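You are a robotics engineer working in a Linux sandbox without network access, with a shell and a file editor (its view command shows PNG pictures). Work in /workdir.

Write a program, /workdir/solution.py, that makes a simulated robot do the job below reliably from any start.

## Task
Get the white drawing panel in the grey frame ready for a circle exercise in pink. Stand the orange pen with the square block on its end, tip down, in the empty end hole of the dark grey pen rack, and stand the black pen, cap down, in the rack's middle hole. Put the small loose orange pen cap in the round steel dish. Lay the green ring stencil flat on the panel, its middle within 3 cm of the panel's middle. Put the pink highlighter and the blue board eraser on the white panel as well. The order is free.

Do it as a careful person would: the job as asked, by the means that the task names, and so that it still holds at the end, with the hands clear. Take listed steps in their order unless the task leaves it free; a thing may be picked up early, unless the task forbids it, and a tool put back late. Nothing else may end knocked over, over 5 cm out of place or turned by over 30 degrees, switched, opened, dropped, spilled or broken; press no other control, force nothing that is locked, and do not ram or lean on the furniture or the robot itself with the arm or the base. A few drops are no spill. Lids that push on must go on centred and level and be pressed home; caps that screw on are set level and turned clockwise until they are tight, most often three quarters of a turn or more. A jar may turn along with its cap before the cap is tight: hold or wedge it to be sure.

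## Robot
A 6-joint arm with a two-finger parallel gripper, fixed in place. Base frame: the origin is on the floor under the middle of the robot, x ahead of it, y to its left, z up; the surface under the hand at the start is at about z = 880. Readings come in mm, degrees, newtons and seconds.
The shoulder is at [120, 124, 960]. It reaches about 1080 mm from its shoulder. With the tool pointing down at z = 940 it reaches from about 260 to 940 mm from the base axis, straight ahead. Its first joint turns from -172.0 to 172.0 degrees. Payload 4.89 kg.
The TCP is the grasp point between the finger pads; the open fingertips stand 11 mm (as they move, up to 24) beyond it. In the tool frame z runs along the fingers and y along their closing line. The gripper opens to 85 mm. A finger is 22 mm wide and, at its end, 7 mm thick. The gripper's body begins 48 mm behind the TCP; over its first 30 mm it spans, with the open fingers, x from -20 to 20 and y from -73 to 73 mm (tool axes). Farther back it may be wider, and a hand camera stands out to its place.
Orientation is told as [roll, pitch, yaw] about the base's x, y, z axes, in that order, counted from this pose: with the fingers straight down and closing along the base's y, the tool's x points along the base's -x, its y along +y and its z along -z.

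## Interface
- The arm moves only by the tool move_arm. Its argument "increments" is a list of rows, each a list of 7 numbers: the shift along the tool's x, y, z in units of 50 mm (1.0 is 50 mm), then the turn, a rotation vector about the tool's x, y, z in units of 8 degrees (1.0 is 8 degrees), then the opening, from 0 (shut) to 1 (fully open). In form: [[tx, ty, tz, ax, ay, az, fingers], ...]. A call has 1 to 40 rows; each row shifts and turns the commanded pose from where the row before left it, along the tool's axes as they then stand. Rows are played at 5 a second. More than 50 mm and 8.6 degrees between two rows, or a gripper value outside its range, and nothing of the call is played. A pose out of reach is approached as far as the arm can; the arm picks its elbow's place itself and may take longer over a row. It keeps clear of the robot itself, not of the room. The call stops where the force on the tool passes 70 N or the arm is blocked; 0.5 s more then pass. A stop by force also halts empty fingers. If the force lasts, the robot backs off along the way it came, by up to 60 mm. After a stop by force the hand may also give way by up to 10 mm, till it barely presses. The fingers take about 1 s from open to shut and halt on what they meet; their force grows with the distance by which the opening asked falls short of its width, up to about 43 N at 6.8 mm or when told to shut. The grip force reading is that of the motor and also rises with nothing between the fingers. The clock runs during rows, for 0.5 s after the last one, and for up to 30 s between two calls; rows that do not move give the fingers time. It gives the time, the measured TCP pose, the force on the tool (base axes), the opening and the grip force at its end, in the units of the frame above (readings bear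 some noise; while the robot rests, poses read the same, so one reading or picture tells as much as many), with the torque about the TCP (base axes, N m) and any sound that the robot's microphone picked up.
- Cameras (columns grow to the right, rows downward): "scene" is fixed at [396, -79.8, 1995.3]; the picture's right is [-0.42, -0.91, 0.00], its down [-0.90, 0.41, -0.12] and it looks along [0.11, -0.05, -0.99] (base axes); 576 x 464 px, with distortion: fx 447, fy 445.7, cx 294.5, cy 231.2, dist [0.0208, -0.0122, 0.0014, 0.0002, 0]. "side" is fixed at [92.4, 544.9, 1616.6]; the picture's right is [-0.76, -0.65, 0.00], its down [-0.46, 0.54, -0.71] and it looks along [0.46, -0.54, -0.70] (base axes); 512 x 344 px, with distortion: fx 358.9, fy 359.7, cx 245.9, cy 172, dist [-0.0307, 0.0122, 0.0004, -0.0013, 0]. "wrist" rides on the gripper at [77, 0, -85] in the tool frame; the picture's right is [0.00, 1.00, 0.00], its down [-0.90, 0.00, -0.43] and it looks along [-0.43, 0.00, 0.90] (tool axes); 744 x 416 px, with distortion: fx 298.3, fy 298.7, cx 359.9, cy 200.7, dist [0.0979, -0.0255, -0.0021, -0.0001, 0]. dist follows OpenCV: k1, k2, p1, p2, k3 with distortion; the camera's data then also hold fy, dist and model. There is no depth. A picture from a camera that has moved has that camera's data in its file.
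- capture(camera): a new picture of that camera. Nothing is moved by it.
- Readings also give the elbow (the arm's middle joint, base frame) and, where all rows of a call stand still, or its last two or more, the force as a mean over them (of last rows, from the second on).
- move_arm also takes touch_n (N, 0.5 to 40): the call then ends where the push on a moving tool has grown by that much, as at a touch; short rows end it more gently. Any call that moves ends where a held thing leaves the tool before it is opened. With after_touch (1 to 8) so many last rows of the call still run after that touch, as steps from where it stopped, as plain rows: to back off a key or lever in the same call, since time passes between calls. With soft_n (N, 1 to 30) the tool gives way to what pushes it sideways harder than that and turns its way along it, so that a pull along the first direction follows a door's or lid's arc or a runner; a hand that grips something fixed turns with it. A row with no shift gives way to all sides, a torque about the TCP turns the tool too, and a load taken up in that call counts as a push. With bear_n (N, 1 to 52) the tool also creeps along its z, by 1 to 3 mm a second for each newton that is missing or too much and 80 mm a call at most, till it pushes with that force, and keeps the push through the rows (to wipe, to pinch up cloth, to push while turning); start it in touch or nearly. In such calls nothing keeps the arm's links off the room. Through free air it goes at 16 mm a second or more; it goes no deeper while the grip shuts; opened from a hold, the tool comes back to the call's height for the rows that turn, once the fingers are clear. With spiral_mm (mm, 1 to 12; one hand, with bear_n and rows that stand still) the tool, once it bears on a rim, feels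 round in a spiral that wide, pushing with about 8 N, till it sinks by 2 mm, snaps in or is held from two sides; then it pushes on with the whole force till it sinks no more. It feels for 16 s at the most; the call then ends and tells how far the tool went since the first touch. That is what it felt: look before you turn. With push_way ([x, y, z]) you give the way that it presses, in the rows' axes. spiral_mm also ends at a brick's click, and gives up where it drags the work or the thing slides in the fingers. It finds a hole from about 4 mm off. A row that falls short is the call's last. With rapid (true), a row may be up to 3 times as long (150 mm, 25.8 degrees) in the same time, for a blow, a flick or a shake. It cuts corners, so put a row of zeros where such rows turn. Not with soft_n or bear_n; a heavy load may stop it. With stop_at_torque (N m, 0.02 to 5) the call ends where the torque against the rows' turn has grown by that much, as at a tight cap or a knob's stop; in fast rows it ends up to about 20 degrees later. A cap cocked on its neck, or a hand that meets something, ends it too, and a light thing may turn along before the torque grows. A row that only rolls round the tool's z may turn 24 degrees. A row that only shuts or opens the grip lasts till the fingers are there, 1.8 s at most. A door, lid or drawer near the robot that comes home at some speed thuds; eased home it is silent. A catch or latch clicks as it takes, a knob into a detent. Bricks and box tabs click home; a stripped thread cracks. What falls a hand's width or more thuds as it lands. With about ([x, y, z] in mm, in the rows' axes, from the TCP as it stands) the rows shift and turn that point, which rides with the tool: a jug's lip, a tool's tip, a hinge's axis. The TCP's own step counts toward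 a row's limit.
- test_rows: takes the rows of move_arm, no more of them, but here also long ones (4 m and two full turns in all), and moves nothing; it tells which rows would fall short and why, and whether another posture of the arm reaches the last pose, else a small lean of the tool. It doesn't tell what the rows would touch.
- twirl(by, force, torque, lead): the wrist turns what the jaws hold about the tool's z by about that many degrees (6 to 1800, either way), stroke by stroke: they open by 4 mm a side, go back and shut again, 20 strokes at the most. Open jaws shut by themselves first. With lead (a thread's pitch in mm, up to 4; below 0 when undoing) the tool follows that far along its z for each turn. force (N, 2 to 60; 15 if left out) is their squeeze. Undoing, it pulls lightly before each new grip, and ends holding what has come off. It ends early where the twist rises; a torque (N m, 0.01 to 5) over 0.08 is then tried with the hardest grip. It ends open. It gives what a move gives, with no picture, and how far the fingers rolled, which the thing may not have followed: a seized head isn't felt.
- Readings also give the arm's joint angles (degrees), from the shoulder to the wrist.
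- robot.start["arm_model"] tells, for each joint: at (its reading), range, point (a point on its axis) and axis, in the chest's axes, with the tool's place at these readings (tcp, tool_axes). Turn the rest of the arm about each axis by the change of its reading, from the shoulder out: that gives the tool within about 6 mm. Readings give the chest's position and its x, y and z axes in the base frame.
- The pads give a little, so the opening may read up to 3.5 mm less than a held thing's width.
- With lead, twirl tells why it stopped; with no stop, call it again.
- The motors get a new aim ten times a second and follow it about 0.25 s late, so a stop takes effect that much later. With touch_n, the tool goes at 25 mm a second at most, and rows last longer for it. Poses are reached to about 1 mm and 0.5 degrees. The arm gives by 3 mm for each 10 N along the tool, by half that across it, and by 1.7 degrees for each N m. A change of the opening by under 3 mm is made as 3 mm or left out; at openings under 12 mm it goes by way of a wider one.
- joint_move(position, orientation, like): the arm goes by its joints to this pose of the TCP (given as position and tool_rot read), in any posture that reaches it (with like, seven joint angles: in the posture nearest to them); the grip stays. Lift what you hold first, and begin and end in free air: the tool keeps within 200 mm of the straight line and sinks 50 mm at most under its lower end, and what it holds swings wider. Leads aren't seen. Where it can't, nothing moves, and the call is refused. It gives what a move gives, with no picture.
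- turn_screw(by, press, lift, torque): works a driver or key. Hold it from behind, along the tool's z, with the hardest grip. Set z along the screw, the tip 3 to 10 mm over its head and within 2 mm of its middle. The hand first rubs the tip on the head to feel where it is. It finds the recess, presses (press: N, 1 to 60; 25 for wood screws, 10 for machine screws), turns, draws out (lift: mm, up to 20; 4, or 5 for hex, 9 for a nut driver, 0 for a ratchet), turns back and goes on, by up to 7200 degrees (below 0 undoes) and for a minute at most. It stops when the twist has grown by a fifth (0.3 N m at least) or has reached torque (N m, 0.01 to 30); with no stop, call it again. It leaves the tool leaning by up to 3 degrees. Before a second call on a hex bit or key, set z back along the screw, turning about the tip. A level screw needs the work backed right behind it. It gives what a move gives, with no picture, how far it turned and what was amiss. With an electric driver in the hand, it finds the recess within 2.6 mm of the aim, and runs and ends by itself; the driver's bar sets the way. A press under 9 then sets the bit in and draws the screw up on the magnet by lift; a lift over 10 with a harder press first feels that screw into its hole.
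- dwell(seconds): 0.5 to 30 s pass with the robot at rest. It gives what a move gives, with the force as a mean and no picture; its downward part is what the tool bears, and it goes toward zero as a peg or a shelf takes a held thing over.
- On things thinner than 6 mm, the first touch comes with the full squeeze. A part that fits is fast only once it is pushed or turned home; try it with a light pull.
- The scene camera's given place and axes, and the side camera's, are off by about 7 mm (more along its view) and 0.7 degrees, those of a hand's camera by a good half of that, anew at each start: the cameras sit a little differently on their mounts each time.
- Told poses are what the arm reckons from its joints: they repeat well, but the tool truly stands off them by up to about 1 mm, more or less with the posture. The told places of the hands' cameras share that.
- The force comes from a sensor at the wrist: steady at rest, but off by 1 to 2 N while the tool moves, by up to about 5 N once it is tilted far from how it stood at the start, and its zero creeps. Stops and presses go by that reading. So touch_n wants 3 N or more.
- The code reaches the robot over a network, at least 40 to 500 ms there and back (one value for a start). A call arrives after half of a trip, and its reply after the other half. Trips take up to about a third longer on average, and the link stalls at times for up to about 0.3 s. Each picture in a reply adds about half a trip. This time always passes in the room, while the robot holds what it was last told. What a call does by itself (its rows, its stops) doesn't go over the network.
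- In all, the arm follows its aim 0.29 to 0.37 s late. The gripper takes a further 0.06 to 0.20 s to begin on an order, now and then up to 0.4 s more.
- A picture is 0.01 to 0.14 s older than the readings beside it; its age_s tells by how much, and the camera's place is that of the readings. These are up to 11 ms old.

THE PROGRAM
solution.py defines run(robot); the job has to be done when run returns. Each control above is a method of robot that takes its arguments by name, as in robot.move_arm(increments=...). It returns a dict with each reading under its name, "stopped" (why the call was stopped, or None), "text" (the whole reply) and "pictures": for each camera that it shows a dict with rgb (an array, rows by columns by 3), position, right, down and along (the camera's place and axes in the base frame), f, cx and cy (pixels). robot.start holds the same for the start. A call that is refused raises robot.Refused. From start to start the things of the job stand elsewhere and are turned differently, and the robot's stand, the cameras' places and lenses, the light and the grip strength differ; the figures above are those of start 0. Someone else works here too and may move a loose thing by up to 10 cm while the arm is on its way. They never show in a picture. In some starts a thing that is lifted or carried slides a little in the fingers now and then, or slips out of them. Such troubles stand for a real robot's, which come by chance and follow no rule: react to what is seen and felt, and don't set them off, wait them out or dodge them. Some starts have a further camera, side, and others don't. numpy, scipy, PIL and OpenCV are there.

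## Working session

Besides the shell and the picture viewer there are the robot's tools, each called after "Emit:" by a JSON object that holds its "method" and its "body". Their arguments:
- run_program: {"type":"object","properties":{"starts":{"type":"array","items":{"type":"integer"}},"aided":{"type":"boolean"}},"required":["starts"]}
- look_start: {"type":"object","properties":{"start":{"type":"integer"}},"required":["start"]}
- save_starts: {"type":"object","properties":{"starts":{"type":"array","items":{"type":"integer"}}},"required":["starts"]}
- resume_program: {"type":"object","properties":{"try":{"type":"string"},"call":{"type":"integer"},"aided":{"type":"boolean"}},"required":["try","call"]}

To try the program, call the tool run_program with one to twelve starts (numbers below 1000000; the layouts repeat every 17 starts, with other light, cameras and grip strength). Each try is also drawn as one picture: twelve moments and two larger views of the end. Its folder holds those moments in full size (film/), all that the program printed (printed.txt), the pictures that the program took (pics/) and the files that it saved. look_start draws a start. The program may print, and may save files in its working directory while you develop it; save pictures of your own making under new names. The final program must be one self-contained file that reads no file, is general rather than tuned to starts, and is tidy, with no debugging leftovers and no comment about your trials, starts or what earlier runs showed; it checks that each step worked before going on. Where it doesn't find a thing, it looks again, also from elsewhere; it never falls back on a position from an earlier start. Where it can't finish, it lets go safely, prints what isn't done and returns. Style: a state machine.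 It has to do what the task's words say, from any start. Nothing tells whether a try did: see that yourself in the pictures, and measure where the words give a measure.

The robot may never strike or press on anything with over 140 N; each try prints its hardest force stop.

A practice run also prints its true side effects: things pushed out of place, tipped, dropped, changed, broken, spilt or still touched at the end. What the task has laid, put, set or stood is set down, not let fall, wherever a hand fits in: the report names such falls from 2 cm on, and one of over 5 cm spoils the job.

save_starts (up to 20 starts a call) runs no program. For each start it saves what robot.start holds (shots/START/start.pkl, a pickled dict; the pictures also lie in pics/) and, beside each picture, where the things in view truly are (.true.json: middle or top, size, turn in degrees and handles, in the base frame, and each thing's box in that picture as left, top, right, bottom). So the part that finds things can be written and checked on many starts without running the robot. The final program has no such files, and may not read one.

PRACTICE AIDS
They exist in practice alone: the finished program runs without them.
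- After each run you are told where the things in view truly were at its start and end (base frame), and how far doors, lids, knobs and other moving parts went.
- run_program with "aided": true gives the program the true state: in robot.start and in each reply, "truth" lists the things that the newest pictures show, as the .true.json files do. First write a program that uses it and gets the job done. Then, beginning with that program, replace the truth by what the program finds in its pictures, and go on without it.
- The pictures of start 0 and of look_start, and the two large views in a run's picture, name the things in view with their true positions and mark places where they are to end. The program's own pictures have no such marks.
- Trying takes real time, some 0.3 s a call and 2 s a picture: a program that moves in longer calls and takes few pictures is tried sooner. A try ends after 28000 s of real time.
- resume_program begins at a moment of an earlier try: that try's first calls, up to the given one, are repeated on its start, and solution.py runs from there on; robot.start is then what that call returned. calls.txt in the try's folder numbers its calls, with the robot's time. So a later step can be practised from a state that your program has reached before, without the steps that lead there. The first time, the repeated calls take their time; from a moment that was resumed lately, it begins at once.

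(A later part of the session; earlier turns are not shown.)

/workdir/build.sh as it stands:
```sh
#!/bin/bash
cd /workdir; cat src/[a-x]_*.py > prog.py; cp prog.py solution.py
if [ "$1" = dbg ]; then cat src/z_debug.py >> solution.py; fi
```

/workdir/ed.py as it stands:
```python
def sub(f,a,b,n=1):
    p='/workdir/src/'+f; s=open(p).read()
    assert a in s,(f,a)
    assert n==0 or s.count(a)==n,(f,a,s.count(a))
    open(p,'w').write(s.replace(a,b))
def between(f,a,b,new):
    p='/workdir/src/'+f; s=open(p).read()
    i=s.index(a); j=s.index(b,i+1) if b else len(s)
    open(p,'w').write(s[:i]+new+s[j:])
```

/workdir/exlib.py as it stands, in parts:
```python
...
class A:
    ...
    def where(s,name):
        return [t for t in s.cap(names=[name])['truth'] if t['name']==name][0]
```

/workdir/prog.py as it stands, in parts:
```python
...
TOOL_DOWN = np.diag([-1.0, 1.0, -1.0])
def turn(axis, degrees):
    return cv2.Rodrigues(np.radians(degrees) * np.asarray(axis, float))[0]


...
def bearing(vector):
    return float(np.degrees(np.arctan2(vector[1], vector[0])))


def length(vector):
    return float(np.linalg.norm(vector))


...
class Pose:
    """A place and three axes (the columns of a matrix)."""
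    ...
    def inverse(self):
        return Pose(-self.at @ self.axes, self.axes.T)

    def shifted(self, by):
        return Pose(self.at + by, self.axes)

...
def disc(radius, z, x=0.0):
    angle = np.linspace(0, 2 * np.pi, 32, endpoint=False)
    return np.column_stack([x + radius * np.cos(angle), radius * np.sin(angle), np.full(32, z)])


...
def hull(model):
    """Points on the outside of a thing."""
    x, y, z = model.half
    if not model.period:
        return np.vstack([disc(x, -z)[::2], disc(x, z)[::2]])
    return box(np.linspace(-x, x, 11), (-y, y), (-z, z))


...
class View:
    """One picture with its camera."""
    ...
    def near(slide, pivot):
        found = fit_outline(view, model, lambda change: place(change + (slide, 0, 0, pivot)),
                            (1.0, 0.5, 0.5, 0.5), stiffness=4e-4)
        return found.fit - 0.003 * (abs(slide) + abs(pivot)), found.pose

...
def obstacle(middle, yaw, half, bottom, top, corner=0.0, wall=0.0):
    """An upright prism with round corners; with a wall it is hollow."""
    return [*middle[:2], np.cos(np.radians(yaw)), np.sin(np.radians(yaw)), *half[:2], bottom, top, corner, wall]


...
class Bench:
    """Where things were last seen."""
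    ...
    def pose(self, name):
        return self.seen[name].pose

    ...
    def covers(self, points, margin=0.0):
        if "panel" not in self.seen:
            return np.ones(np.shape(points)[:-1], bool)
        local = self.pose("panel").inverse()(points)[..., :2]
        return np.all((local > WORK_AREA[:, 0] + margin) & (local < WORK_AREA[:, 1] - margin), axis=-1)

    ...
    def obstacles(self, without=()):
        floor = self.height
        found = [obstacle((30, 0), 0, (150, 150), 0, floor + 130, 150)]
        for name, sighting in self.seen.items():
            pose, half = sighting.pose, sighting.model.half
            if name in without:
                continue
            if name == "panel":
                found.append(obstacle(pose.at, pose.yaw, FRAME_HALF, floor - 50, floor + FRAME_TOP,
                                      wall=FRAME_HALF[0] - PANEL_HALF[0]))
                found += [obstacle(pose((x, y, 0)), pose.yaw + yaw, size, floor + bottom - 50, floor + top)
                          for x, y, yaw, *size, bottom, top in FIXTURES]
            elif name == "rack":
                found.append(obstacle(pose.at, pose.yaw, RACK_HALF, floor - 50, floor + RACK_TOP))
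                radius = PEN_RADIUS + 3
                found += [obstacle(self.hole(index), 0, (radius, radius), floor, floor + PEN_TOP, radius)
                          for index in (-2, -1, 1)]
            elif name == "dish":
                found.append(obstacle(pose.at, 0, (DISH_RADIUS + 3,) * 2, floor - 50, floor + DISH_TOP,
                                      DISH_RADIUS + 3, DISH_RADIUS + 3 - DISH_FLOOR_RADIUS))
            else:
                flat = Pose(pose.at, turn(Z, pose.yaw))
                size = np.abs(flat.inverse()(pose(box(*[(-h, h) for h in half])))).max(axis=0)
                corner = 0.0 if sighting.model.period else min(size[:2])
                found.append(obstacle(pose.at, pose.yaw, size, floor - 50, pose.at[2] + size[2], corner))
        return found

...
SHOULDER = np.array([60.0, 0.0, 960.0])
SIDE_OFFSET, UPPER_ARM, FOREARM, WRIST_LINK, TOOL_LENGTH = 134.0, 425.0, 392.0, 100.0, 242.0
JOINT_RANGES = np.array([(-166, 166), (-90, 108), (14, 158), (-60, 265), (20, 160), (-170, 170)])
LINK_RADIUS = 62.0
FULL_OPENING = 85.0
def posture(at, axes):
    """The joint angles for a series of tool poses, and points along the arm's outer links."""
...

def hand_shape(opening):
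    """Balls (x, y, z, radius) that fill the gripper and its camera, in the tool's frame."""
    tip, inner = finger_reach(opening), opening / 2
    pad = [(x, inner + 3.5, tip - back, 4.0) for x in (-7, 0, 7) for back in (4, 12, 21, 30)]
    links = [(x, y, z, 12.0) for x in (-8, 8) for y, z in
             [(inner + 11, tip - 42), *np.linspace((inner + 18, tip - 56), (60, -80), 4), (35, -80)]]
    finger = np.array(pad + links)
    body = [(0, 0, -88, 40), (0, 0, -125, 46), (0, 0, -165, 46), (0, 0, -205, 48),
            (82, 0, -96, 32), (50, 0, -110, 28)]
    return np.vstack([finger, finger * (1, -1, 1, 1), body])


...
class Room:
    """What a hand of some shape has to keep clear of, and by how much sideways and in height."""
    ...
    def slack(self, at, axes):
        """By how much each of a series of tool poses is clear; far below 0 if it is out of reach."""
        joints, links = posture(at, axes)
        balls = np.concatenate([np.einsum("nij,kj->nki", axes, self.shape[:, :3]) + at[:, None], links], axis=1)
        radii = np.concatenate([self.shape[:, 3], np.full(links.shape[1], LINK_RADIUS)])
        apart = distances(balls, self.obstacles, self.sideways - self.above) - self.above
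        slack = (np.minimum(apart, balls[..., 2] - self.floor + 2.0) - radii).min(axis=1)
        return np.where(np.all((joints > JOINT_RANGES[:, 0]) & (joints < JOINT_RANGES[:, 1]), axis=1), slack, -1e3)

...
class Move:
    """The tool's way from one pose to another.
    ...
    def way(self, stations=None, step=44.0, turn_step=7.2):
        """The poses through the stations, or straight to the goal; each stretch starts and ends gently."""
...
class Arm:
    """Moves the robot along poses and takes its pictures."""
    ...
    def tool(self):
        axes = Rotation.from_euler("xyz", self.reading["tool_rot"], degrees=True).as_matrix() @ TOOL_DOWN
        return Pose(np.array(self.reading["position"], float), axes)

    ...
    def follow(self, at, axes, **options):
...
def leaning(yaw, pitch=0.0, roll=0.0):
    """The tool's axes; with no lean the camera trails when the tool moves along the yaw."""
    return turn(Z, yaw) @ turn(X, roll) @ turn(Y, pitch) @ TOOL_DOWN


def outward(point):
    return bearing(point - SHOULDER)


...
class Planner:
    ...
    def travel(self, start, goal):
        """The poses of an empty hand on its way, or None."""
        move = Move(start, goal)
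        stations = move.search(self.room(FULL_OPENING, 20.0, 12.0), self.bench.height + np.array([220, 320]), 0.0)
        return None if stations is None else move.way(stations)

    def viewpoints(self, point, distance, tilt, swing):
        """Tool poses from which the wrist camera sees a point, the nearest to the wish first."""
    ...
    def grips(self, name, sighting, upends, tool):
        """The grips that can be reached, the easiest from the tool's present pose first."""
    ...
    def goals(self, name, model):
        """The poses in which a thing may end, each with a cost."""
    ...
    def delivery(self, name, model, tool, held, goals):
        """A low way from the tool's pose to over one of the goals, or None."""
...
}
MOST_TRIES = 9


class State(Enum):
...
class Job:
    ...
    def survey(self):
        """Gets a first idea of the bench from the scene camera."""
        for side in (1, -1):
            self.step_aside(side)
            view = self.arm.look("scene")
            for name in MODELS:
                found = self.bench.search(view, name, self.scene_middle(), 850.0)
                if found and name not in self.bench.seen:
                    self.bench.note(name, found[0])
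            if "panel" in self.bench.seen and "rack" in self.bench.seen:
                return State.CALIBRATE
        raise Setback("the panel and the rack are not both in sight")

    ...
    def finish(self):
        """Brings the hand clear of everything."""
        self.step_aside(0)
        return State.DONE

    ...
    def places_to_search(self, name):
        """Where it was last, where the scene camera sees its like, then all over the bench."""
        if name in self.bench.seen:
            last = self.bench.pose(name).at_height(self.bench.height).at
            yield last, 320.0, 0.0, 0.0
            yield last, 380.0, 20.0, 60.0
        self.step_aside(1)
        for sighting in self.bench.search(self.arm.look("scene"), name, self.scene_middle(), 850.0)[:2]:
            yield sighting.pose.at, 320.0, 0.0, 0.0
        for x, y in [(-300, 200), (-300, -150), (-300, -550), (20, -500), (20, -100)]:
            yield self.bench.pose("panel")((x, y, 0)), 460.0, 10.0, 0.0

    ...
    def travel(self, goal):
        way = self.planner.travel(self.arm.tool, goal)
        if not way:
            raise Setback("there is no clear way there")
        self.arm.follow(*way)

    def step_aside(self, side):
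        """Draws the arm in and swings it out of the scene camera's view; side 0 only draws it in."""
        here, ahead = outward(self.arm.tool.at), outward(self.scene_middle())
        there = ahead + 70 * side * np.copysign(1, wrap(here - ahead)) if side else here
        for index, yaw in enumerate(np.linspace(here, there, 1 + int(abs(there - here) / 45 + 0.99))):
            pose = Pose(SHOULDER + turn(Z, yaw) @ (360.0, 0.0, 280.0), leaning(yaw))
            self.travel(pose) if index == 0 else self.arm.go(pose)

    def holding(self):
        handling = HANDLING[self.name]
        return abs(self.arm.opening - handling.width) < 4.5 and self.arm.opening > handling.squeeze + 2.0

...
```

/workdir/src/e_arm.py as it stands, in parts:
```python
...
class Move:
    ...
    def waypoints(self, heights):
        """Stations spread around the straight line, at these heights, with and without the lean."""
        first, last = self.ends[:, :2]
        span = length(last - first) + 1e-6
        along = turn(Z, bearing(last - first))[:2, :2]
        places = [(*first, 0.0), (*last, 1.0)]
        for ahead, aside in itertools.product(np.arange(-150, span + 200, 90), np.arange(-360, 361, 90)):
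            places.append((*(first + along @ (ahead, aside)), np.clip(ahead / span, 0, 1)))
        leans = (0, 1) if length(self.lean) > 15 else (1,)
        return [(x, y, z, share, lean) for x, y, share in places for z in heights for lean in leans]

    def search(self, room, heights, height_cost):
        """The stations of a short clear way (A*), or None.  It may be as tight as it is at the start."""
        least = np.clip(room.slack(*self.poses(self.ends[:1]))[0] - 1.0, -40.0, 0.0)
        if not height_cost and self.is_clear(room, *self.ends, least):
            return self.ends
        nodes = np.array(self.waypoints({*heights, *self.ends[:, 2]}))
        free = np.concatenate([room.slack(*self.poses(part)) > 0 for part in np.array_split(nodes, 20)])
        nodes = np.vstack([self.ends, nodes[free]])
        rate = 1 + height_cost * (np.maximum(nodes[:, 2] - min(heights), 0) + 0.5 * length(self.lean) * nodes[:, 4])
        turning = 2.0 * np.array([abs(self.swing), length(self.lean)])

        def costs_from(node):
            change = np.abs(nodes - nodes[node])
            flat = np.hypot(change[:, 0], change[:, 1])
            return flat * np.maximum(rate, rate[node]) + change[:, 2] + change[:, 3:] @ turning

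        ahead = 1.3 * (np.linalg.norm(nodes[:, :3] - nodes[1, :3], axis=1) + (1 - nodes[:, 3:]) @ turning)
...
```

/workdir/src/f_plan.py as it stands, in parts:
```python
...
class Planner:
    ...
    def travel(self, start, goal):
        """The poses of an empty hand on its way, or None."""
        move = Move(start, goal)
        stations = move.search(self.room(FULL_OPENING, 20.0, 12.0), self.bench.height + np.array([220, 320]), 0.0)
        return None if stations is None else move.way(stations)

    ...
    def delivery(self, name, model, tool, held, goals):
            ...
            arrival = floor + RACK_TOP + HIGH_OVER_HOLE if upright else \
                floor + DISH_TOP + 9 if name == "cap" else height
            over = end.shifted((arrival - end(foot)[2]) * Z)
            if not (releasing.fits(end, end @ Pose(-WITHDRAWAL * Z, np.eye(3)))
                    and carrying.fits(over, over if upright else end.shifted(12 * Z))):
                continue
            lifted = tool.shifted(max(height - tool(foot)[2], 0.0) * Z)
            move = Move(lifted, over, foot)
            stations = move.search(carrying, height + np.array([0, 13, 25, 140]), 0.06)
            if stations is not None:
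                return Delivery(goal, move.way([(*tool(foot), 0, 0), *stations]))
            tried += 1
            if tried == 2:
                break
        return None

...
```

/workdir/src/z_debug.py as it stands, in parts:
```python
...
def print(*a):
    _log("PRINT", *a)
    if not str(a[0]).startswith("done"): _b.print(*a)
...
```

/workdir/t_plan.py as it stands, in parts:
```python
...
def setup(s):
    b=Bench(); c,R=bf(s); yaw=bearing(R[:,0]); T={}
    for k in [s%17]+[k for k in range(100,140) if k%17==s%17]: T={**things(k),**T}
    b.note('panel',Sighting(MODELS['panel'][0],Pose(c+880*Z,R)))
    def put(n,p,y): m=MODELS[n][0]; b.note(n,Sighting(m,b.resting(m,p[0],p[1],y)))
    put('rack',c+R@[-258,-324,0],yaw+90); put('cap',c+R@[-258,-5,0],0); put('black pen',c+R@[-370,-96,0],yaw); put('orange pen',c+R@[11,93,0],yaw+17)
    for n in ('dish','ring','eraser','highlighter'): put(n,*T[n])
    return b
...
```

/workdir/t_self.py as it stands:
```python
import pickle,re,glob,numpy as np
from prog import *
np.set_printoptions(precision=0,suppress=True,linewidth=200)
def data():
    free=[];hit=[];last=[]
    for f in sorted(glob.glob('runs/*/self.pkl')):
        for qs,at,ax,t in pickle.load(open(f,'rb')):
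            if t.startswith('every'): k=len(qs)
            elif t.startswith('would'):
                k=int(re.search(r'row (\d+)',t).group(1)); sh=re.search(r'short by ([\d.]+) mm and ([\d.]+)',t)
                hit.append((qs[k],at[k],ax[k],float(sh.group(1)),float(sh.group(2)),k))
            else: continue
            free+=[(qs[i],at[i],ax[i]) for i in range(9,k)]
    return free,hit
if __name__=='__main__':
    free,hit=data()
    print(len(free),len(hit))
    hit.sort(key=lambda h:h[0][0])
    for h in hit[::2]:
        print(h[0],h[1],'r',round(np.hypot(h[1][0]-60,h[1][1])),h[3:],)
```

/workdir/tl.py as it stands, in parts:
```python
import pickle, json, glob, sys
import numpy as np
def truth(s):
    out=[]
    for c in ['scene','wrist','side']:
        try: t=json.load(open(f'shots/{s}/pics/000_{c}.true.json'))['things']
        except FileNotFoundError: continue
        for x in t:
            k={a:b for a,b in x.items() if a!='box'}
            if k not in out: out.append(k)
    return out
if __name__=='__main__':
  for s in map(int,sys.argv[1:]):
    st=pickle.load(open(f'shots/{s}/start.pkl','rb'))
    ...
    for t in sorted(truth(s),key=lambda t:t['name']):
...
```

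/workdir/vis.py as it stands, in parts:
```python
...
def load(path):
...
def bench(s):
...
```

```bash
cd /workdir && export OMP_NUM_THREADS=1 OPENBLAS_NUM_THREADS=1; cat ed.py; cat t_plan.py; python - <<'E'
from ed import *
sub('e_arm.py','JOINT_RANGES = np.array([(-166, 166), (-90, 108), (14, 158), (-60, 265), (20, 160), (-170, 170)])','JOINT_RANGES = np.array([(-166, 166), (-52, 108), (14, 152), (-60, 265), (25, 139), (-170, 170)])')
sub('e_arm.py','''def hand_shape(''','''def joint_margin(joints, links):
    """By how many degrees the joints are within their ranges, and clear of the robot's mast and its head."""
    swing, lean = joints[:, :2].T
    limits = [swing - np.interp(lean, [-8, 0, 30, 40], [-103, -107, -107, -112]),
              swing - np.interp(links[:, 4, 2], [1350, 1380, 1470], [-120, -103, -84]),
              lean - np.interp(swing, [18, 26, 40, 80, 100], [-52, -24, -14, -9, -3])]
    return np.column_stack([joints - JOINT_RANGES[:, 0], JOINT_RANGES[:, 1] - joints, *limits]).min(axis=1)


def hand_shape(''')
sub('e_arm.py','''"""By how much each of a series of tool poses is clear; far below 0 if it is out of reach."""''','''"""By how much each of a series of tool poses is clear and in reach."""''')
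sub('e_arm.py','''        return np.where(np.all((joints > JOINT_RANGES[:, 0]) & (joints < JOINT_RANGES[:, 1]), axis=1), slack, -1e3)''','''        return np.minimum(slack, 5.0 * joint_margin(joints, links))''')
sub('d_cell.py','found = [obstacle((30, 0), 0, (150, 150), 0, floor + 130, 150)]','found = [obstacle(SHOULDER, 0, (BASE_RADIUS, BASE_RADIUS), 0, SHOULDER[2] + 110, BASE_RADIUS)]')
sub('e_arm.py','LINK_RADIUS = 62.0','BASE_RADIUS, LINK_RADIUS = 175.0, 62.0')
between('g_job.py','    def step_aside(self, side):','    def holding(self):','''    def swing_to(self, yaw):
        """Draws the arm in and swings it round, high over the bench."""
        def parked(at_yaw):
            return Pose(SHOULDER + turn(Z, at_yaw) @ (PARKING_RADIUS, 0, PARKING_HEIGHT), leaning(at_yaw))

        if "panel" in self.bench.seen:
            self.travel(parked(np.clip(outward(self.arm.tool.at), -60.0, 20.0)))
        here = self.arm.tool.at - SHOULDER
        first, last = (bearing(here), length(here[:2]), here[2], 0.0), (yaw, PARKING_RADIUS, PARKING_HEIGHT, 1.0)
        arc = [(*(SHOULDER + turn(Z, angle) @ (radius, 0, height)), share, share)
               for angle, radius, height, share in np.linspace(first, last, 2 + int(abs(yaw - first[0]) / 35))]
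        self.arm.follow(*Move(self.arm.tool, parked(yaw)).way(arc))

''')
sub('g_job.py','''        for side in (1, -1):
            self.step_aside(side)
''','''        for yaw in PARKING_YAWS:
            self.swing_to(yaw)
''')
sub('g_job.py','self.step_aside(0)','self.swing_to(0.0)')
sub('g_job.py','self.step_aside(1)','self.swing_to(PARKING_YAWS[0])')
sub('g_job.py','MOST_TRIES = 9\n','MOST_TRIES = 9\nPARKING_RADIUS, PARKING_HEIGHT, PARKING_YAWS = 480.0, 230.0, (80.0, -65.0)\n')
E
./build.sh dbg; sed -n '/def swing_to/,/def holding/p' prog.py; python - <<'E'
from prog import *
np.set_printoptions(precision=0,suppress=True)
for y in (-65,-60,0,20,40,60,80):
    for r in (480,480*np.cos(np.radians(17.5))):
        p=Pose(SHOULDER + turn(Z, y) @ (r, 0, PARKING_HEIGHT), leaning(y)); j,l=posture(p.at[None],p.axes[None]); print(y,j,joint_margin(j,l))
exec(open('t_self.py').read().split("if __name__")[0])
free,hit=data()
at=np.array([h[1] for h in hit]);ax=np.array([h[2] for h in hit])
s=Room(Bench().obstacles(),800,hand_shape(85),3,0.5).slack(at,ax)
print('hits allowed',(s>0).sum(),np.sort(s)[-8:])
E
```

```text
def sub(f,a,b,n=1):
    p='/workdir/src/'+f; s=open(p).read()
    assert a in s,(f,a)
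    assert n==0 or s.count(a)==n,(f,a,s.count(a))
    open(p,'w').write(s.replace(a,b))
def between(f,a,b,new):
    p='/workdir/src/'+f; s=open(p).read()
    i=s.index(a); j=s.index(b,i+1) if b else len(s)
    open(p,'w').write(s[:i]+new+s[j:])
import pickle,sys,time,numpy as np
from prog import *
from vis import things,load,bench as bf
from tl import truth
np.set_printoptions(precision=0,suppress=True,linewidth=200)
def setup(s):
    b=Bench(); c,R=bf(s); yaw=bearing(R[:,0]); T={}
    for k in [s%17]+[k for k in range(100,140) if k%17==s%17]: T={**things(k),**T}
    b.note('panel',Sighting(MODELS['panel'][0],Pose(c+880*Z,R)))
    def put(n,p,y): m=MODELS[n][0]; b.note(n,Sighting(m,b.resting(m,p[0],p[1],y)))
    put('rack',c+R@[-258,-324,0],yaw+90); put('cap',c+R@[-258,-5,0],0); put('black pen',c+R@[-370,-96,0],yaw); put('orange pen',c+R@[11,93,0],yaw+17)
    for n in ('dish','ring','eraser','highlighter'): put(n,*T[n])
    return b
if __name__=='__main__':
  for s in map(int,sys.argv[1:]):
    b=setup(s); st=pickle.load(open(f'shots/{s}/start.pkl','rb'))
    class R: start=st
    tool=Arm(R).tool; P=Planner(b,tool.inverse()@View(st['pictures']['wrist']).told)
    print('==',s)
    for n in ['cap','black pen','orange pen','orange pen','eraser','highlighter','ring']:
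        t0=time.time()
        vp=next(P.viewpoints(b.pose(n).at,320,0,0),None); w=vp and P.travel(tool,vp)
        if not w: print('  no view',n,vp); continue
        try: g,d=P.transfer(n,vp)
        except Setback as e: print('  ',n,e,round(time.time()-t0,1)); continue
        w2=P.travel(vp,g.hover)
        at,ax=d.way; lows=np.array([Pose(a,x)(g.held(hull(b.seen[n].model)))[:,2].min() for a,x in zip(at,ax)])-880
        e=Rotation.from_matrix(g.tool.axes@TOOL_DOWN).as_euler('yxz',degrees=True); end=d.goal@g.held.inverse()
        print(f'   {n:12s} rows {len(w[0])}/{w2 and len(w2[0])}/{len(at)} lean {e} gap {g.gap} off {g.held.at[0]:.0f} h {np.median(lows):.0f}/{lows.max():.0f} goal {b.pose("panel").inverse()(d.goal.at)} yaw {wrap(bearing(end.axes[:,1])-90-b.pose("panel").yaw):.0f} t={time.time()-t0:.1f}')
        b.seen[n].pose=d.goal; tool=end@Pose(-WITHDRAWAL*Z,np.eye(3))
    def swing_to(self, yaw):
        """Draws the arm in and swings it round, high over the bench."""
        def parked(at_yaw):
            return Pose(SHOULDER + turn(Z, at_yaw) @ (PARKING_RADIUS, 0, PARKING_HEIGHT), leaning(at_yaw))

        if "panel" in self.bench.seen:
            self.travel(parked(np.clip(outward(self.arm.tool.at), -60.0, 20.0)))
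        here = self.arm.tool.at - SHOULDER
        first, last = (bearing(here), length(here[:2]), here[2], 0.0), (yaw, PARKING_RADIUS, PARKING_HEIGHT, 1.0)
        arc = [(*(SHOULDER + turn(Z, angle) @ (radius, 0, height)), share, share)
               for angle, radius, height, share in np.linspace(first, last, 2 + int(abs(yaw - first[0]) / 35))]
        self.arm.follow(*Move(self.arm.tool, parked(yaw)).way(arc))

    def holding(self):
-65 [[-81.  -4.  87.  83.  90. -16.]] [11.]
-65 [[-82.  -7.  90.  83.  90. -17.]] [10.]
-60 [[-76.  -4.  87.  83.  90. -16.]] [16.]
-60 [[-77.  -7.  90.  83.  90. -17.]] [15.]
0 [[-16.  -4.  87.  83.  90. -16.]] [48.]
0 [[-17.  -7.  90.  83.  90. -17.]] [45.]
20 [[  4.  -4.  87.  83.  90. -16.]] [48.]
20 [[  3.  -7.  90.  83.  90. -17.]] [45.]
40 [[ 24.  -4.  87.  83.  90. -16.]] [28.]
40 [[ 23.  -7.  90.  83.  90. -17.]] [28.]
60 [[ 44.  -4.  87.  83.  90. -16.]] [10.]
60 [[ 43.  -7.  90.  83.  90. -17.]] [7.]
80 [[ 64.  -4.  87.  83.  90. -16.]] [7.]
80 [[ 63.  -7.  90.  83.  90. -17.]] [4.]
hits allowed 0 [-18. -18. -17. -17. -16. -16. -15. -14.]
```

```bash
cd /workdir && export OMP_NUM_THREADS=1 OPENBLAS_NUM_THREADS=1; (python t_plan.py 0 1 2 3 4 5 6 7 8 > o1.txt 2>&1 & python t_plan.py 9 10 11 12 13 14 15 16 > o2.txt 2>&1; wait); cat o1.txt o2.txt | cut -c1-130
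```

```text
== 0
   cap          rows 7/6/12 lean [0. 0. 8.] gap 1.5 off 0 h 51/51 goal [-358.  163.   28.] yaw 30 t=0.3
   black pen    rows 9/11/36 lean [45.  0. -0.] gap 0.0 off 12 h 44/110 goal [-258. -324.   78.] yaw 0 t=2.3
   orange pen   rows 13/15/12 lean [ 0.  0. 17.] gap 7.5 off 56 h 31/31 goal [-300.    0.    9.] yaw 10 t=0.4
   orange pen   rows 7/12/30 lean [45.  0. 10.] gap 2.0 off 37 h 98/110 goal [-258. -240.   74.] yaw 0 t=1.2
   eraser       rows 7/6/14 lean [  0.   0. -15.] gap 5.0 off 0 h 36/36 goal [ 0. 90. 19.] yaw 0 t=0.2
   highlighter  rows 14/16/14 lean [-12.   0.  56.] gap 1.5 off 0 h 36/36 goal [  0. -90.  14.] yaw 0 t=0.2
   ring         rows 23/6/26 lean [  0.   0. -55.] gap 0.0 off 0 h 17/17 goal [0. 0. 6.] yaw 0 t=0.6
== 1
   cap          rows 13/6/12 lean [0. 0. 2.] gap 1.5 off 0 h 51/51 goal [-243.  175.   28.] yaw 15 t=0.3
   black pen    rows 13/18/32 lean [45.  0. -0.] gap 0.0 off 12 h 31/110 goal [-258. -324.   78.] yaw 0 t=2.5
   orange pen   rows 13/6/12 lean [-24.   0.  17.] gap 7.5 off 53 h 31/31 goal [-300.    0.    9.] yaw 3 t=0.2
   orange pen   rows 6/13/30 lean [45. -0.  3.] gap 2.0 off 37 h 98/110 goal [-258. -240.   74.] yaw 0 t=1.3
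   eraser       rows 11/8/15 lean [-12.   0. -41.] gap 5.0 off 0 h 36/36 goal [ 0. 90. 19.] yaw 0 t=0.2
   highlighter  rows 11/12/14 lean [  0.   0. -63.] gap 1.5 off 0 h 36/36 goal [  0. -90.  14.] yaw 0 t=0.2
   ring         rows 24/6/31 lean [  0.   0. -56.] gap 0.0 off 0 h 17/17 goal [0. 0. 6.] yaw 0 t=1.1
== 2
   cap          rows 7/6/13 lean [0. 0. 7.] gap 1.5 off 0 h 51/51 goal [-357.  177.   28.] yaw 30 t=0.3
   black pen    rows 11/13/31 lean [45.  0. -0.] gap 0.0 off 12 h 32/110 goal [-258. -324.   78.] yaw 0 t=2.5
   orange pen   rows 13/13/12 lean [-12.   0.  17.] gap 7.5 off 55 h 31/31 goal [-300.    0.    9.] yaw 9 t=0.3
   orange pen   rows 6/13/29 lean [45.  0.  9.] gap 2.0 off 37 h 98/110 goal [-258. -240.   74.] yaw 0 t=1.3
   eraser       rows 9/6/17 lean [-12.   0. -29.] gap 5.0 off 0 h 36/36 goal [ 0. 90. 19.] yaw 0 t=0.2
   highlighter  rows 10/10/9 lean [ 0.  0. 14.] gap 1.5 off 0 h 36/36 goal [  0. -90.  14.] yaw 0 t=0.2
   ring         rows 23/6/33 lean [  0.   0. -52.] gap 0.0 off 0 h 17/17 goal [0. 0. 6.] yaw 0 t=1.5
== 3
   cap          rows 8/6/18 lean [0. 0. 9.] gap 1.5 off 0 h 36/51 goal [-283.  349.   28.] yaw 45 t=0.5
   black pen    rows 13/11/37 lean [45.  0. -0.] gap 0.0 off 12 h 104/110 goal [-258. -324.   78.] yaw 0 t=1.7
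   orange pen   rows 13/7/12 lean [ 0.  0. 17.] gap 7.5 off 56 h 31/31 goal [-300.    0.    9.] yaw 11 t=0.3
   orange pen   rows 10/16/31 lean [45.  0. 11.] gap 2.0 off 37 h 98/110 goal [-258. -240.   74.] yaw 0 t=1.1
   eraser       rows 9/11/15 lean [  0.   0. -47.] gap 5.0 off 0 h 36/36 goal [ 0. 90. 19.] yaw 0 t=0.3
   highlighter  rows 12/9/11 lean [ 0.  0. -3.] gap 1.5 off 0 h 36/36 goal [  0. -90.  14.] yaw -0 t=0.2
   ring         rows 23/6/27 lean [  0.   0. -57.] gap 0.0 off 0 h 17/17 goal [0. 0. 6.] yaw 0 t=1.4
== 4
   cap          rows 7/6/16 lean [0. 0. 8.] gap 1.5 off 0 h 36/51 goal [-281.  243.   28.] yaw 30 t=0.3
   black pen    rows 11/11/34 lean [45.  0. -0.] gap 0.0 off 12 h 36/110 goal [-258. -324.   78.] yaw 0 t=2.3
   orange pen   rows 13/14/12 lean [ 0.  0. 17.] gap 7.5 off 56 h 31/31 goal [-300.    0.    9.] yaw 10 t=0.4
   orange pen   rows 7/12/30 lean [45.  0. 10.] gap 2.0 off 37 h 98/110 goal [-258. -240.   74.] yaw 0 t=1.3
   eraser       rows 8/12/17 lean [  0.   0. -67.] gap 5.0 off 0 h 36/36 goal [ 0. 90. 19.] yaw 0 t=0.3
   highlighter  rows 11/9/10 lean [  0.   0. -32.] gap 1.5 off 0 h 36/36 goal [  0. -90.  14.] yaw 0 t=0.2
   ring         rows 23/6/31 lean [  0.   0. -53.] gap 0.0 off 0 h 17/17 goal [0. 0. 6.] yaw 0 t=1.0
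== 5
   cap          rows 10/6/16 lean [0. 0. 8.] gap 1.5 off 0 h 36/51 goal [-298.  272.   28.] yaw 30 t=0.4
   black pen    rows 12/11/34 lean [45.  0. -0.] gap 0.0 off 12 h 36/110 goal [-258. -324.   78.] yaw 0 t=2.5
   orange pen   rows 13/14/12 lean [ 0.  0. 17.] gap 7.5 off 56 h 31/31 goal [-300.    0.    9.] yaw 10 t=0.5
   orange pen   rows 7/12/30 lean [45.  0. 10.] gap 2.0 off 37 h 98/110 goal [-258. -240.   74.] yaw 0 t=1.2
   eraser       rows 10/5/16 lean [-12.   0. -15.] gap 5.0 off 0 h 36/36 goal [ 0. 90. 19.] yaw 0 t=0.2
   highlighter  rows 12/15/12 lean [ 0.  0. 45.] gap 1.5 off 0 h 36/36 goal [  0. -90.  14.] yaw 0 t=0.2
   ring         rows 26/6/33 lean [  0.   0. -62.] gap 0.0 off 0 h 17/17 goal [0. 0. 6.] yaw 0 t=1.1
== 6
  no view cap Pose(at=array([ 356., -321., 1089.]), axes=array([[-1.,  1.,  0.],
       [ 1.,  1., -0.],
       [-0.,  0., -1.]]))
  no view black pen Pose(at=array([ 232., -292., 1081.]), axes=array([[-0.,  1.,  0.],
       [ 1.,  1., -0.],
       [-0.,  0., -1.]]))
  no view orange pen Pose(at=array([ 582., -496., 1090.]), axes=array([[-1.,  0.,  0.],
       [ 0.,  1., -0.],
       [-0.,  0., -1.]]))
  no view orange pen Pose(at=array([ 582., -496., 1090.]), axes=array([[-1.,  0.,  0.],
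       [ 0.,  1., -0.],
       [-0.,  0., -1.]]))
  no view eraser Pose(at=array([ 212., -689., 1090.]), axes=array([[-0.,  1.,  0.],
       [ 1.,  0., -0.],
       [-0.,  0., -1.]]))
  no view highlighter Pose(at=array([ 377., -700., 1084.]), axes=array([[-0.,  1.,  0.],
       [ 1.,  0., -0.],
       [-0.,  0., -1.]]))
  no view ring Pose(at=array([  58., -644., 1077.]), axes=array([[ 0.,  1., -0.],
       [ 1., -0., -0.],
       [-0.,  0., -1.]]))
== 7
   cap          rows 12/6/11 lean [  0.   0. -42.] gap 1.5 off 0 h 51/51 goal [-376.   61.   28.] yaw 15 t=0.3
   black pen    rows 8/12/47 lean [ 45.   0. -45.] gap 0.0 off 12 h 33/110 goal [-258. -324.   78.] yaw -180 t=1.8
   orange pen   rows 35/9/14 lean [  0.   0. -28.] gap 7.5 off 56 h 31/31 goal [-300. -100.    9.] yaw -10 t=0.2
   orange pen   rows 10/16/31 lean [ 45.   0. -55.] gap 2.0 off 37 h 98/110 goal [-258. -240.   74.] yaw -30 t=0.9
   eraser       rows 5/18/21 lean [   0.    0. -157.] gap 5.0 off 0 h 36/36 goal [ 0. 80. 19.] yaw 0 t=0.2
   highlighter  rows 13/18/21 lean [   0.    0. -155.] gap 1.5 off 0 h 36/36 goal [  0. -90.  14.] yaw 0 t=0.2
   ring         rows 20/10/40 lean [   0.    0. -123.] gap 0.0 off 0 h 17/157 goal [0. 0. 6.] yaw 0 t=1.0
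== 8
   cap          rows 12/5/17 lean [-12.   0.   8.] gap 1.5 off -0 h 36/51 goal [-245.  315.   28.] yaw 30 t=0.5
   black pen    rows 13/11/34 lean [45.  0. -0.] gap 0.0 off 12 h 36/110 goal [-258. -324.   78.] yaw 0 t=2.2
   orange pen   rows 13/14/12 lean [ 0.  0. 17.] gap 7.5 off 56 h 31/31 goal [-300.    0.    9.] yaw 10 t=0.5
   orange pen   rows 7/12/30 lean [45.  0. 10.] gap 2.0 off 37 h 98/110 goal [-258. -240.   74.] yaw 0 t=1.6
   eraser       rows 12/5/18 lean [-24.   0. -22.] gap 5.0 off 0 h 36/36 goal [ 0. 80. 19.] yaw 0 t=0.3
   highlighter  rows 10/11/9 lean [ 0.  0. 24.] gap 1.5 off 0 h 36/36 goal [  0. -90.  14.] yaw 0 t=0.2
   ring         rows 17/6/30 lean [  0.   0. -53.] gap 0.0 off 0 h 17/17 goal [0. 0. 6.] yaw 0 t=1.0
== 9
   cap          rows 12/6/16 lean [  0.   0. -42.] gap 1.5 off 0 h 36/51 goal [-295.  271.   28.] yaw 30 t=0.3
   black pen    rows 12/14/51 lean [ 45.   0. -45.] gap 0.0 off 12 h 31/110 goal [-258. -324.   78.] yaw -165 t=1.9
   orange pen   rows 33/7/12 lean [-12.   0. -28.] gap 7.5 off 55 h 31/31 goal [-300.    0.    9.] yaw 4 t=0.2
   orange pen   rows 6/12/27 lean [ 45.   0. -41.] gap 2.0 off 37 h 58/110 goal [-258. -240.   74.] yaw 0 t=1.6
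   eraser       rows 9/13/18 lean [ -24.    0. -130.] gap 5.0 off 0 h 36/36 goal [ 0. 80. 19.] yaw 0 t=0.3
   highlighter  rows 14/12/14 lean [  0.   0. -31.] gap 1.5 off 0 h 36/36 goal [  0. -90.  14.] yaw 0 t=0.2
   ring         rows 20/6/29 lean [  0.   0. -88.] gap 0.0 off 0 h 17/17 goal [0. 0. 6.] yaw 0 t=0.8
== 10
   cap          rows 12/6/12 lean [0. 0. 9.] gap 1.5 off 0 h 51/51 goal [-275.  172.   28.] yaw 30 t=0.3
   black pen    rows 10/11/37 lean [45.  0. -0.] gap 0.0 off 12 h 104/110 goal [-258. -324.   78.] yaw 0 t=1.6
   orange pen   rows 13/7/12 lean [ 0.  0. 17.] gap 7.5 off 56 h 31/31 goal [-300.    0.    9.] yaw 11 t=0.2
   orange pen   rows 10/16/31 lean [45.  0. 11.] gap 2.0 off 37 h 98/110 goal [-258. -240.   74.] yaw 0 t=1.0
   eraser       rows 10/19/17 lean [ 0.  0. 67.] gap 5.0 off 0 h 36/36 goal [ 0. 90. 19.] yaw 0 t=0.2
   highlighter  rows 9/11/9 lean [ 0.  0. 21.] gap 1.5 off 0 h 36/36 goal [  0. -90.  14.] yaw 0 t=0.2
   ring         rows 16/6/29 lean [  0.   0. -54.] gap 0.0 off 0 h 17/17 goal [0. 0. 6.] yaw 0 t=0.5
== 11
   cap          rows 8/6/16 lean [ 0.  0. 14.] gap 1.5 off 0 h 36/51 goal [-298.  242.   28.] yaw 30 t=0.3
   black pen    rows 11/11/34 lean [45.  0. -0.] gap 0.0 off 12 h 36/110 goal [-258. -324.   78.] yaw 0 t=2.2
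   orange pen   rows 13/7/12 lean [ 0.  0. 17.] gap 7.5 off 56 h 31/31 goal [-300.    0.    9.] yaw 16 t=0.2
   orange pen   rows 7/12/30 lean [45.  0. 16.] gap 2.0 off 37 h 98/110 goal [-258. -240.   74.] yaw 0 t=1.0
   eraser       rows 12/10/19 lean [-24.   0. -73.] gap 5.0 off 0 h 36/36 goal [ 0. 80. 19.] yaw 0 t=0.2
   highlighter  rows 13/13/13 lean [ 0.  0. 31.] gap 1.5 off 0 h 36/36 goal [  0. -90.  14.] yaw 0 t=0.2
   ring         rows 25/6/31 lean [  0.   0. -55.] gap 0.0 off 0 h 17/17 goal [0. 0. 6.] yaw 0 t=0.8
== 12
   cap          rows 9/6/16 lean [0. 0. 2.] gap 1.5 off 0 h 36/51 goal [-386.  228.   28.] yaw 30 t=0.3
   black pen    rows 16/14/32 lean [45.  0. -0.] gap 0.0 off 12 h 31/110 goal [-258. -324.   78.] yaw 0 t=3.3
   orange pen   rows 13/6/12 lean [-24.   0.  17.] gap 7.5 off 53 h 31/31 goal [-300.    0.    9.] yaw 3 t=0.3
   orange pen   rows 6/12/30 lean [45. -0.  3.] gap 2.0 off 37 h 98/110 goal [-258. -240.   74.] yaw 0 t=1.5
   eraser       rows 10/18/16 lean [  0. -10.  65.] gap 5.0 off -0 h 34/36 goal [ 0. 80. 19.] yaw 0 t=0.3
   highlighter  rows 13/12/13 lean [ 0.  0. 14.] gap 1.5 off 0 h 36/36 goal [  0. -90.  14.] yaw 0 t=0.2
   ring         rows 21/6/25 lean [  0.   0. -52.] gap 0.0 off 0 h 17/17 goal [0. 0. 6.] yaw 0 t=0.8
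== 13
  no view cap Pose(at=array([ 347., -258., 1089.]), axes=array([[-1.,  1.,  0.],
       [ 1.,  1., -0.],
       [-0.,  0., -1.]]))
  no view black pen Pose(at=array([ 267., -207., 1081.]), axes=array([[-0.,  1.,  0.],
       [ 1.,  0., -0.],
       [-0.,  0., -1.]]))
  no view orange pen Pose(at=array([ 580., -433., 1090.]), axes=array([[-1.,  0.,  0.],
       [ 0.,  1., -0.],
       [-0.,  0., -1.]]))
  no view orange pen Pose(at=array([ 580., -433., 1090.]), axes=array([[-1.,  0.,  0.],
       [ 0.,  1., -0.],
       [-0.,  0., -1.]]))
  no view eraser Pose(at=array([ 333., -685., 1090.]), axes=array([[-0.,  1.,  0.],
       [ 1.,  0., -0.],
       [-0.,  0., -1.]]))
  no view highlighter Pose(at=array([ 387., -604., 1084.]), axes=array([[-0.,  1.,  0.],
       [ 1.,  0., -0.],
       [-0.,  0., -1.]]))
  no view ring Pose(at=array([ 115., -605., 1077.]), axes=array([[-0.,  1.,  0.],
       [ 1.,  0., -0.],
       [-0.,  0., -1.]]))
== 14
  no view cap Pose(at=array([ 411., -265., 1089.]), axes=array([[-1.,  1.,  0.],
       [ 1.,  1., -0.],
       [-0.,  0., -1.]]))
  no view black pen Pose(at=array([ 280., -236., 1081.]), axes=array([[-1.,  1.,  0.],
       [ 1.,  1., -0.],
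       [-0.,  0., -1.]]))
  no view orange pen Pose(at=array([ 666., -392., 1090.]), axes=array([[-1.,  1.,  0.],
       [ 0.,  1., -0.],
       [-0.,  0., -1.]]))
  no view orange pen Pose(at=array([ 666., -392., 1090.]), axes=array([[-1.,  1.,  0.],
       [ 0.,  1., -0.],
       [-0.,  0., -1.]]))
  no view eraser Pose(at=array([ 447., -694., 1090.]), axes=array([[-0.,  1.,  0.],
       [ 1.,  0., -0.],
       [-0.,  0., -1.]]))
  no view highlighter Pose(at=array([ 326., -532., 1084.]), axes=array([[-0.,  1.,  0.],
       [ 1.,  0., -0.],
       [-0.,  0., -1.]]))
  no view ring Pose(at=array([  46., -545., 1077.]), axes=array([[ 0.,  1., -0.],
       [ 1., -1., -0.],
       [-0.,  0., -1.]]))
== 15
   cap          rows 7/6/17 lean [0. 0. 3.] gap 1.5 off 0 h 36/51 goal [-378.  268.   28.] yaw 45 t=0.4
   black pen    rows 12/12/37 lean [45.  0. -0.] gap 0.0 off 12 h 104/110 goal [-258. -324.   78.] yaw 0 t=1.7
   orange pen   rows 13/10/12 lean [12.  0. 17.] gap 7.5 off 54 h 31/31 goal [-300.    0.    9.] yaw 4 t=0.3
   orange pen   rows 11/16/31 lean [45.  0.  4.] gap 2.0 off 37 h 98/110 goal [-258. -240.   74.] yaw 0 t=1.3
   eraser       rows 10/9/19 lean [  0.   0. -54.] gap 5.0 off 0 h 36/36 goal [ 0. 80. 19.] yaw 0 t=0.4
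   highlighter  rows 13/14/18 lean [  0.   0. -87.] gap 1.5 off 0 h 36/36 goal [  0. -90.  14.] yaw 0 t=0.2
   ring         rows 26/6/29 lean [  0.   0. -66.] gap 0.0 off 0 h 17/17 goal [0. 0. 6.] yaw 0 t=1.1
== 16
   cap          rows 9/6/17 lean [0. 0. 9.] gap 1.5 off 0 h 36/51 goal [-377.  267.   28.] yaw 45 t=0.4
   black pen    rows 11/11/37 lean [45.  0. -0.] gap 0.0 off 12 h 104/110 goal [-258. -324.   78.] yaw 0 t=1.7
   orange pen   rows 13/7/12 lean [ 0.  0. 17.] gap 7.5 off 56 h 31/31 goal [-300.    0.    9.] yaw 11 t=0.2
   orange pen   rows 10/16/31 lean [45.  0. 11.] gap 2.0 off 37 h 98/110 goal [-258. -240.   74.] yaw 0 t=1.1
   eraser       rows 11/12/19 lean [-12.   0. -80.] gap 5.0 off 0 h 36/36 goal [ 0. 90. 19.] yaw -0 t=0.3
   highlighter  rows 9/8/8 lean [ 0.  0. -0.] gap 1.5 off 0 h 36/36 goal [  0. -90.  14.] yaw 0 t=0.2
   ring         rows 23/6/27 lean [  0.   0. -57.] gap 0.0 off 0 h 17/17 goal [0. 0. 6.] yaw 0 t=1.4
```

```bash
cd /workdir && export OMP_NUM_THREADS=1 OPENBLAS_NUM_THREADS=1; python - <<'E'
from ed import *
sub('e_arm.py','def search(self, room, heights, height_cost):','def search(self, room, heights, height_cost=0.0, allowed=None):')
sub('e_arm.py','''        nodes = np.array(self.waypoints({*heights, *self.ends[:, 2]}))
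''','''        nodes = np.array(self.waypoints({*heights, *self.ends[:, 2]}))
        if allowed:
            nodes = nodes[allowed(nodes[:, :3])]
''')
sub('f_plan.py','self.bench.height + np.array([220, 320]), 0.0)','self.bench.height + np.array([220, 320]))')
sub('f_plan.py','0, 13, 25, 140]), 0.06)','0, 13, 25, 140]), 0.06,\n                                   lambda places: self.bench.covers(places, 50.0))')
s=open('t_plan.py').read()
s=s.replace("    print('==',s)","    print('==',s); tool=Pose(SHOULDER+(480,0,230),leaning(0))")
open('t_plan.py','w').write(s)
E
./build.sh dbg; python t_plan.py 6 7 13 14 | cut -c1-130; python - <<'E'
from t_plan import *
b=setup(7)
for n in b.seen: print(n,b.pose('panel').inverse()(b.pose(n).at),b.pose(n).at)
print(b.pose('panel').inverse()(SHOULDER))
E
```

```text
== 6
   cap          rows 13/5/17 lean [-12.   0. -47.] gap 1.5 off 0 h 36/51 goal [-231.  320.   28.] yaw 30 t=0.9
   black pen    rows 13/8/8 lean [  0.   0. -45.] gap 0.0 off 0 h 36/36 goal [-340. -100.    6.] yaw -14 t=0.5
   orange pen   rows 12/6/15 lean [-24.   0. -28.] gap 7.5 off 53 h 31/31 goal [-300.   50.    9.] yaw 4 t=0.4
   orange pen   rows 6/12/28 lean [ 45.  -0. -41.] gap 2.0 off 37 h 48/110 goal [-258. -240.   74.] yaw -15 t=1.1
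   eraser       rows 7/16/14 lean [ 0.  0. -7.] gap 5.0 off 0 h 36/36 goal [ -0. -80.  19.] yaw 0 t=0.3
   highlighter  rows 9/12/19 lean [-12.   0. -10.] gap 1.5 off 0 h 36/36 goal [ 0. 80. 14.] yaw 0 t=0.6
   ring         rows 24/6/35 lean [  0.   0. -90.] gap 0.0 off 0 h 17/17 goal [0. 0. 6.] yaw 0 t=1.8
== 7
   cap          rows 12/6/11 lean [  0.   0. -42.] gap 1.5 off 0 h 51/51 goal [-376.   61.   28.] yaw 15 t=0.3
   black pen    rows 8/12/47 lean [ 45.   0. -45.] gap 0.0 off 12 h 33/110 goal [-258. -324.   78.] yaw -180 t=2.0
   orange pen   rows 35/9/14 lean [  0.   0. -28.] gap 7.5 off 56 h 31/31 goal [-300. -100.    9.] yaw -10 t=0.2
   orange pen   rows 10/16/31 lean [ 45.   0. -55.] gap 2.0 off 37 h 98/110 goal [-258. -240.   74.] yaw -30 t=1.2
   eraser       rows 5/18/21 lean [   0.    0. -157.] gap 5.0 off 0 h 36/36 goal [ 0. 80. 19.] yaw 0 t=0.4
   highlighter  rows 13/18/21 lean [   0.    0. -155.] gap 1.5 off 0 h 36/36 goal [  0. -90.  14.] yaw 0 t=0.4
   ring         rows 20/10/40 lean [   0.    0. -123.] gap 0.0 off 0 h 17/157 goal [0. 0. 6.] yaw 0 t=1.7
== 13
   cap          rows 12/6/13 lean [  0.   0. -42.] gap 1.5 off 0 h 51/51 goal [-337.  190.   28.] yaw 30 t=0.6
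   black pen    rows 15/17/47 lean [ 45.   0. -45.] gap 0.0 off 12 h 33/110 goal [-258. -324.   78.] yaw -180 t=2.9
   orange pen   rows 35/9/15 lean [  0.   0. -28.] gap 7.5 off 56 h 31/31 goal [-300.    0.    9.] yaw 4 t=0.6
   orange pen   rows 7/12/29 lean [ 45.   0. -41.] gap 2.0 off 37 h 98/110 goal [-258. -240.   74.] yaw -15 t=2.1
   eraser       rows 9/14/16 lean [  0.   0. -11.] gap 5.0 off 0 h 36/36 goal [ 0. 80. 19.] yaw 0 t=0.4
   highlighter  rows 10/8/10 lean [  0.   0. -52.] gap 1.5 off 0 h 36/36 goal [  0. -90.  14.] yaw 0 t=0.4
   ring         rows 13/12/28 lean [  0.   0. -55.] gap 0.0 off 0 h 17/17 goal [0. 0. 6.] yaw 0 t=1.2
== 14
   cap          rows 11/6/12 lean [  0.   0. -37.] gap 1.5 off 0 h 51/51 goal [-379.  122.   28.] yaw 15 t=0.6
   black pen    rows 9/13/34 lean [ 45.   0. -45.] gap 0.0 off 12 h 44/110 goal [-258. -324.   78.] yaw -15 t=2.6
   orange pen   rows 13/13/13 lean [-12.   0. -28.] gap 7.5 off 55 h 31/31 goal [-300.  -50.    9.] yaw 4 t=0.7
   orange pen   rows 6/12/25 lean [ 45.   0. -41.] gap 2.0 off 37 h 98/110 goal [-258. -240.   74.] yaw 0 t=1.5
   eraser       rows 9/17/20 lean [   0.   10. -138.] gap 5.0 off 0 h 34/36 goal [-0. 90. 19.] yaw 0 t=0.6
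   highlighter  rows 13/17/19 lean [   0.    0. -141.] gap 1.5 off 0 h 36/36 goal [  0. -90.  14.] yaw 0 t=0.4
   ring         rows 23/5/27 lean [ -12.    0. -126.] gap 0.0 off 0 h 17/17 goal [0. 0. 6.] yaw 0 t=1.7
panel [0. 0. 0.] [ 581. -476.  880.]
rack [-258. -324.    0.] [ 169. -523.  880.]
cap [-258.   -5.   14.] [ 395. -297.  894.]
black pen [-370.  -96.    6.] [ 251. -282.  886.]
orange pen [11. 93. 14.] [ 655. -418.  894.]
dish [-376.   61.    0.] [ 358. -167.  880.]
ring [-298. -484.    1.] [  28. -608.  881.]
eraser [-125. -310.   14.] [ 273. -607.  894.]
highlighter [  26. -418.    8.] [ 304. -790.  888.]
[-705.  -32.   80.]
```

```bash
cd /workdir && export OMP_NUM_THREADS=1 OPENBLAS_NUM_THREADS=1; python - <<'E'
from ed import *
sub('e_arm.py','''        places = [(*first, 0.0), (*last, 1.0)]
''','''        places = [(*first, 0.0), (*last, 1.0)] + [(*(first + near[:2]), 0.0) for near in disc(100.0, 0.0)[::2]]
''')
E
./build.sh dbg; python t_plan.py 7 | cut -c1-130
```

```text
== 7
   cap          rows 12/6/11 lean [  0.   0. -42.] gap 1.5 off 0 h 51/51 goal [-376.   61.   28.] yaw 15 t=0.3
   black pen    rows 8/12/47 lean [ 45.   0. -45.] gap 0.0 off 12 h 33/110 goal [-258. -324.   78.] yaw -180 t=2.2
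   orange pen   rows 35/9/14 lean [  0.   0. -28.] gap 7.5 off 56 h 31/31 goal [-300. -100.    9.] yaw -10 t=0.4
   orange pen   rows 10/16/29 lean [ 45.   0. -55.] gap 2.0 off 37 h 98/110 goal [-258. -240.   74.] yaw -30 t=1.8
   eraser       rows 5/18/21 lean [   0.    0. -157.] gap 5.0 off 0 h 36/36 goal [ 0. 80. 19.] yaw 0 t=0.4
   highlighter  rows 13/18/21 lean [   0.    0. -155.] gap 1.5 off 0 h 36/36 goal [  0. -90.  14.] yaw 0 t=0.4
   ring         rows 20/10/40 lean [   0.    0. -123.] gap 0.0 off 0 h 17/157 goal [0. 0. 6.] yaw 0 t=1.5
```

```bash
cd /workdir && export OMP_NUM_THREADS=1 OPENBLAS_NUM_THREADS=1; python - <<'E'
from t_plan import *
b=setup(7)
for n in ('eraser','highlighter'): del b.seen[n]
st=pickle.load(open(f'shots/7/start.pkl','rb'))
class R: start=st
tool=Arm(R).tool; P=Planner(b,tool.inverse()@View(st['pictures']['wrist']).told)
s=b.seen['ring'];pi=b.pose('panel').inverse()
vp=next(P.viewpoints(s.pose.at,320,0,0))
for g in itertools.islice(P.grips('ring',s,False,vp),8):
    d=P.delivery('ring',s.model,g.tool,g.held,P.goals('ring',s.model))
    room=P.room(72,12,4,['ring'],g.held(hull(s.model)))
    l=g.tool.shifted(17*Z)
    print(Rotation.from_matrix(g.tool.axes@TOOL_DOWN).as_euler('yxz',degrees=True),room.slack(l.at[None],l.axes[None]),posture(l.at[None],l.axes[None])[0], d and d.way[0][:,2].max())
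    print([round(room.slack((l.at+b.pose('panel').axes@v)[None],l.axes[None])[0]) for v in [(30,0,0),(60,0,0),(100,0,0),(-30,0,0),(-60,0,0),(-100,0,0),(0,-30,0),(0,-60,0)]])
E
```

```text
[   0.    0. -123.] [4.] [[-106.   22.   99.  121.   90.   17.]] 1052.8
[-26, -48, -9, -7, -20, -40, 0, -7]
[ 12.   0. -93.] [-1.] [[-105.   27.   88.  103.   92.  -11.]] 914.7417606905894
[-1, -14, -12, -1, -13, -30, 6, 7]
[ 0.  0. -3.] [6.] [[-106.   22.   99.  121.   90. -103.]] 912.8
[-9, -11, -11, -7, -20, -40, 0, -7]
[ 24.   0. -93.] [7.] [[-104.   35.   75.   86.   94.  -10.]] 915.9081213045868
[6, 3, 15, 7, -6, -22, 19, 19]
[ 0.  0. 27.] [6.] [[-106.   22.   99.  121.   90. -133.]] 912.8
[6, 6, 7, -7, -20, -40, 0, -7]
[12.  0. -3.] [-7.] [[-101.   22.   99.  123.  102.  -98.]] 914.7417606905894
[-16, -20, -12, 8, 6, -12, 19, 17]
[ 0.  0. 57.] [6.] [[-106.   22.   99.  121.   90. -163.]] 912.8
[7, 7, 14, -7, -20, -40, 0, -7]
[ 36.   0. -93.] [8.] [[-103.   43.   61.   69.   96.   -8.]] 916.2481062863413
[6, 6, 15, 14, 18, -4, 19, -2]
```

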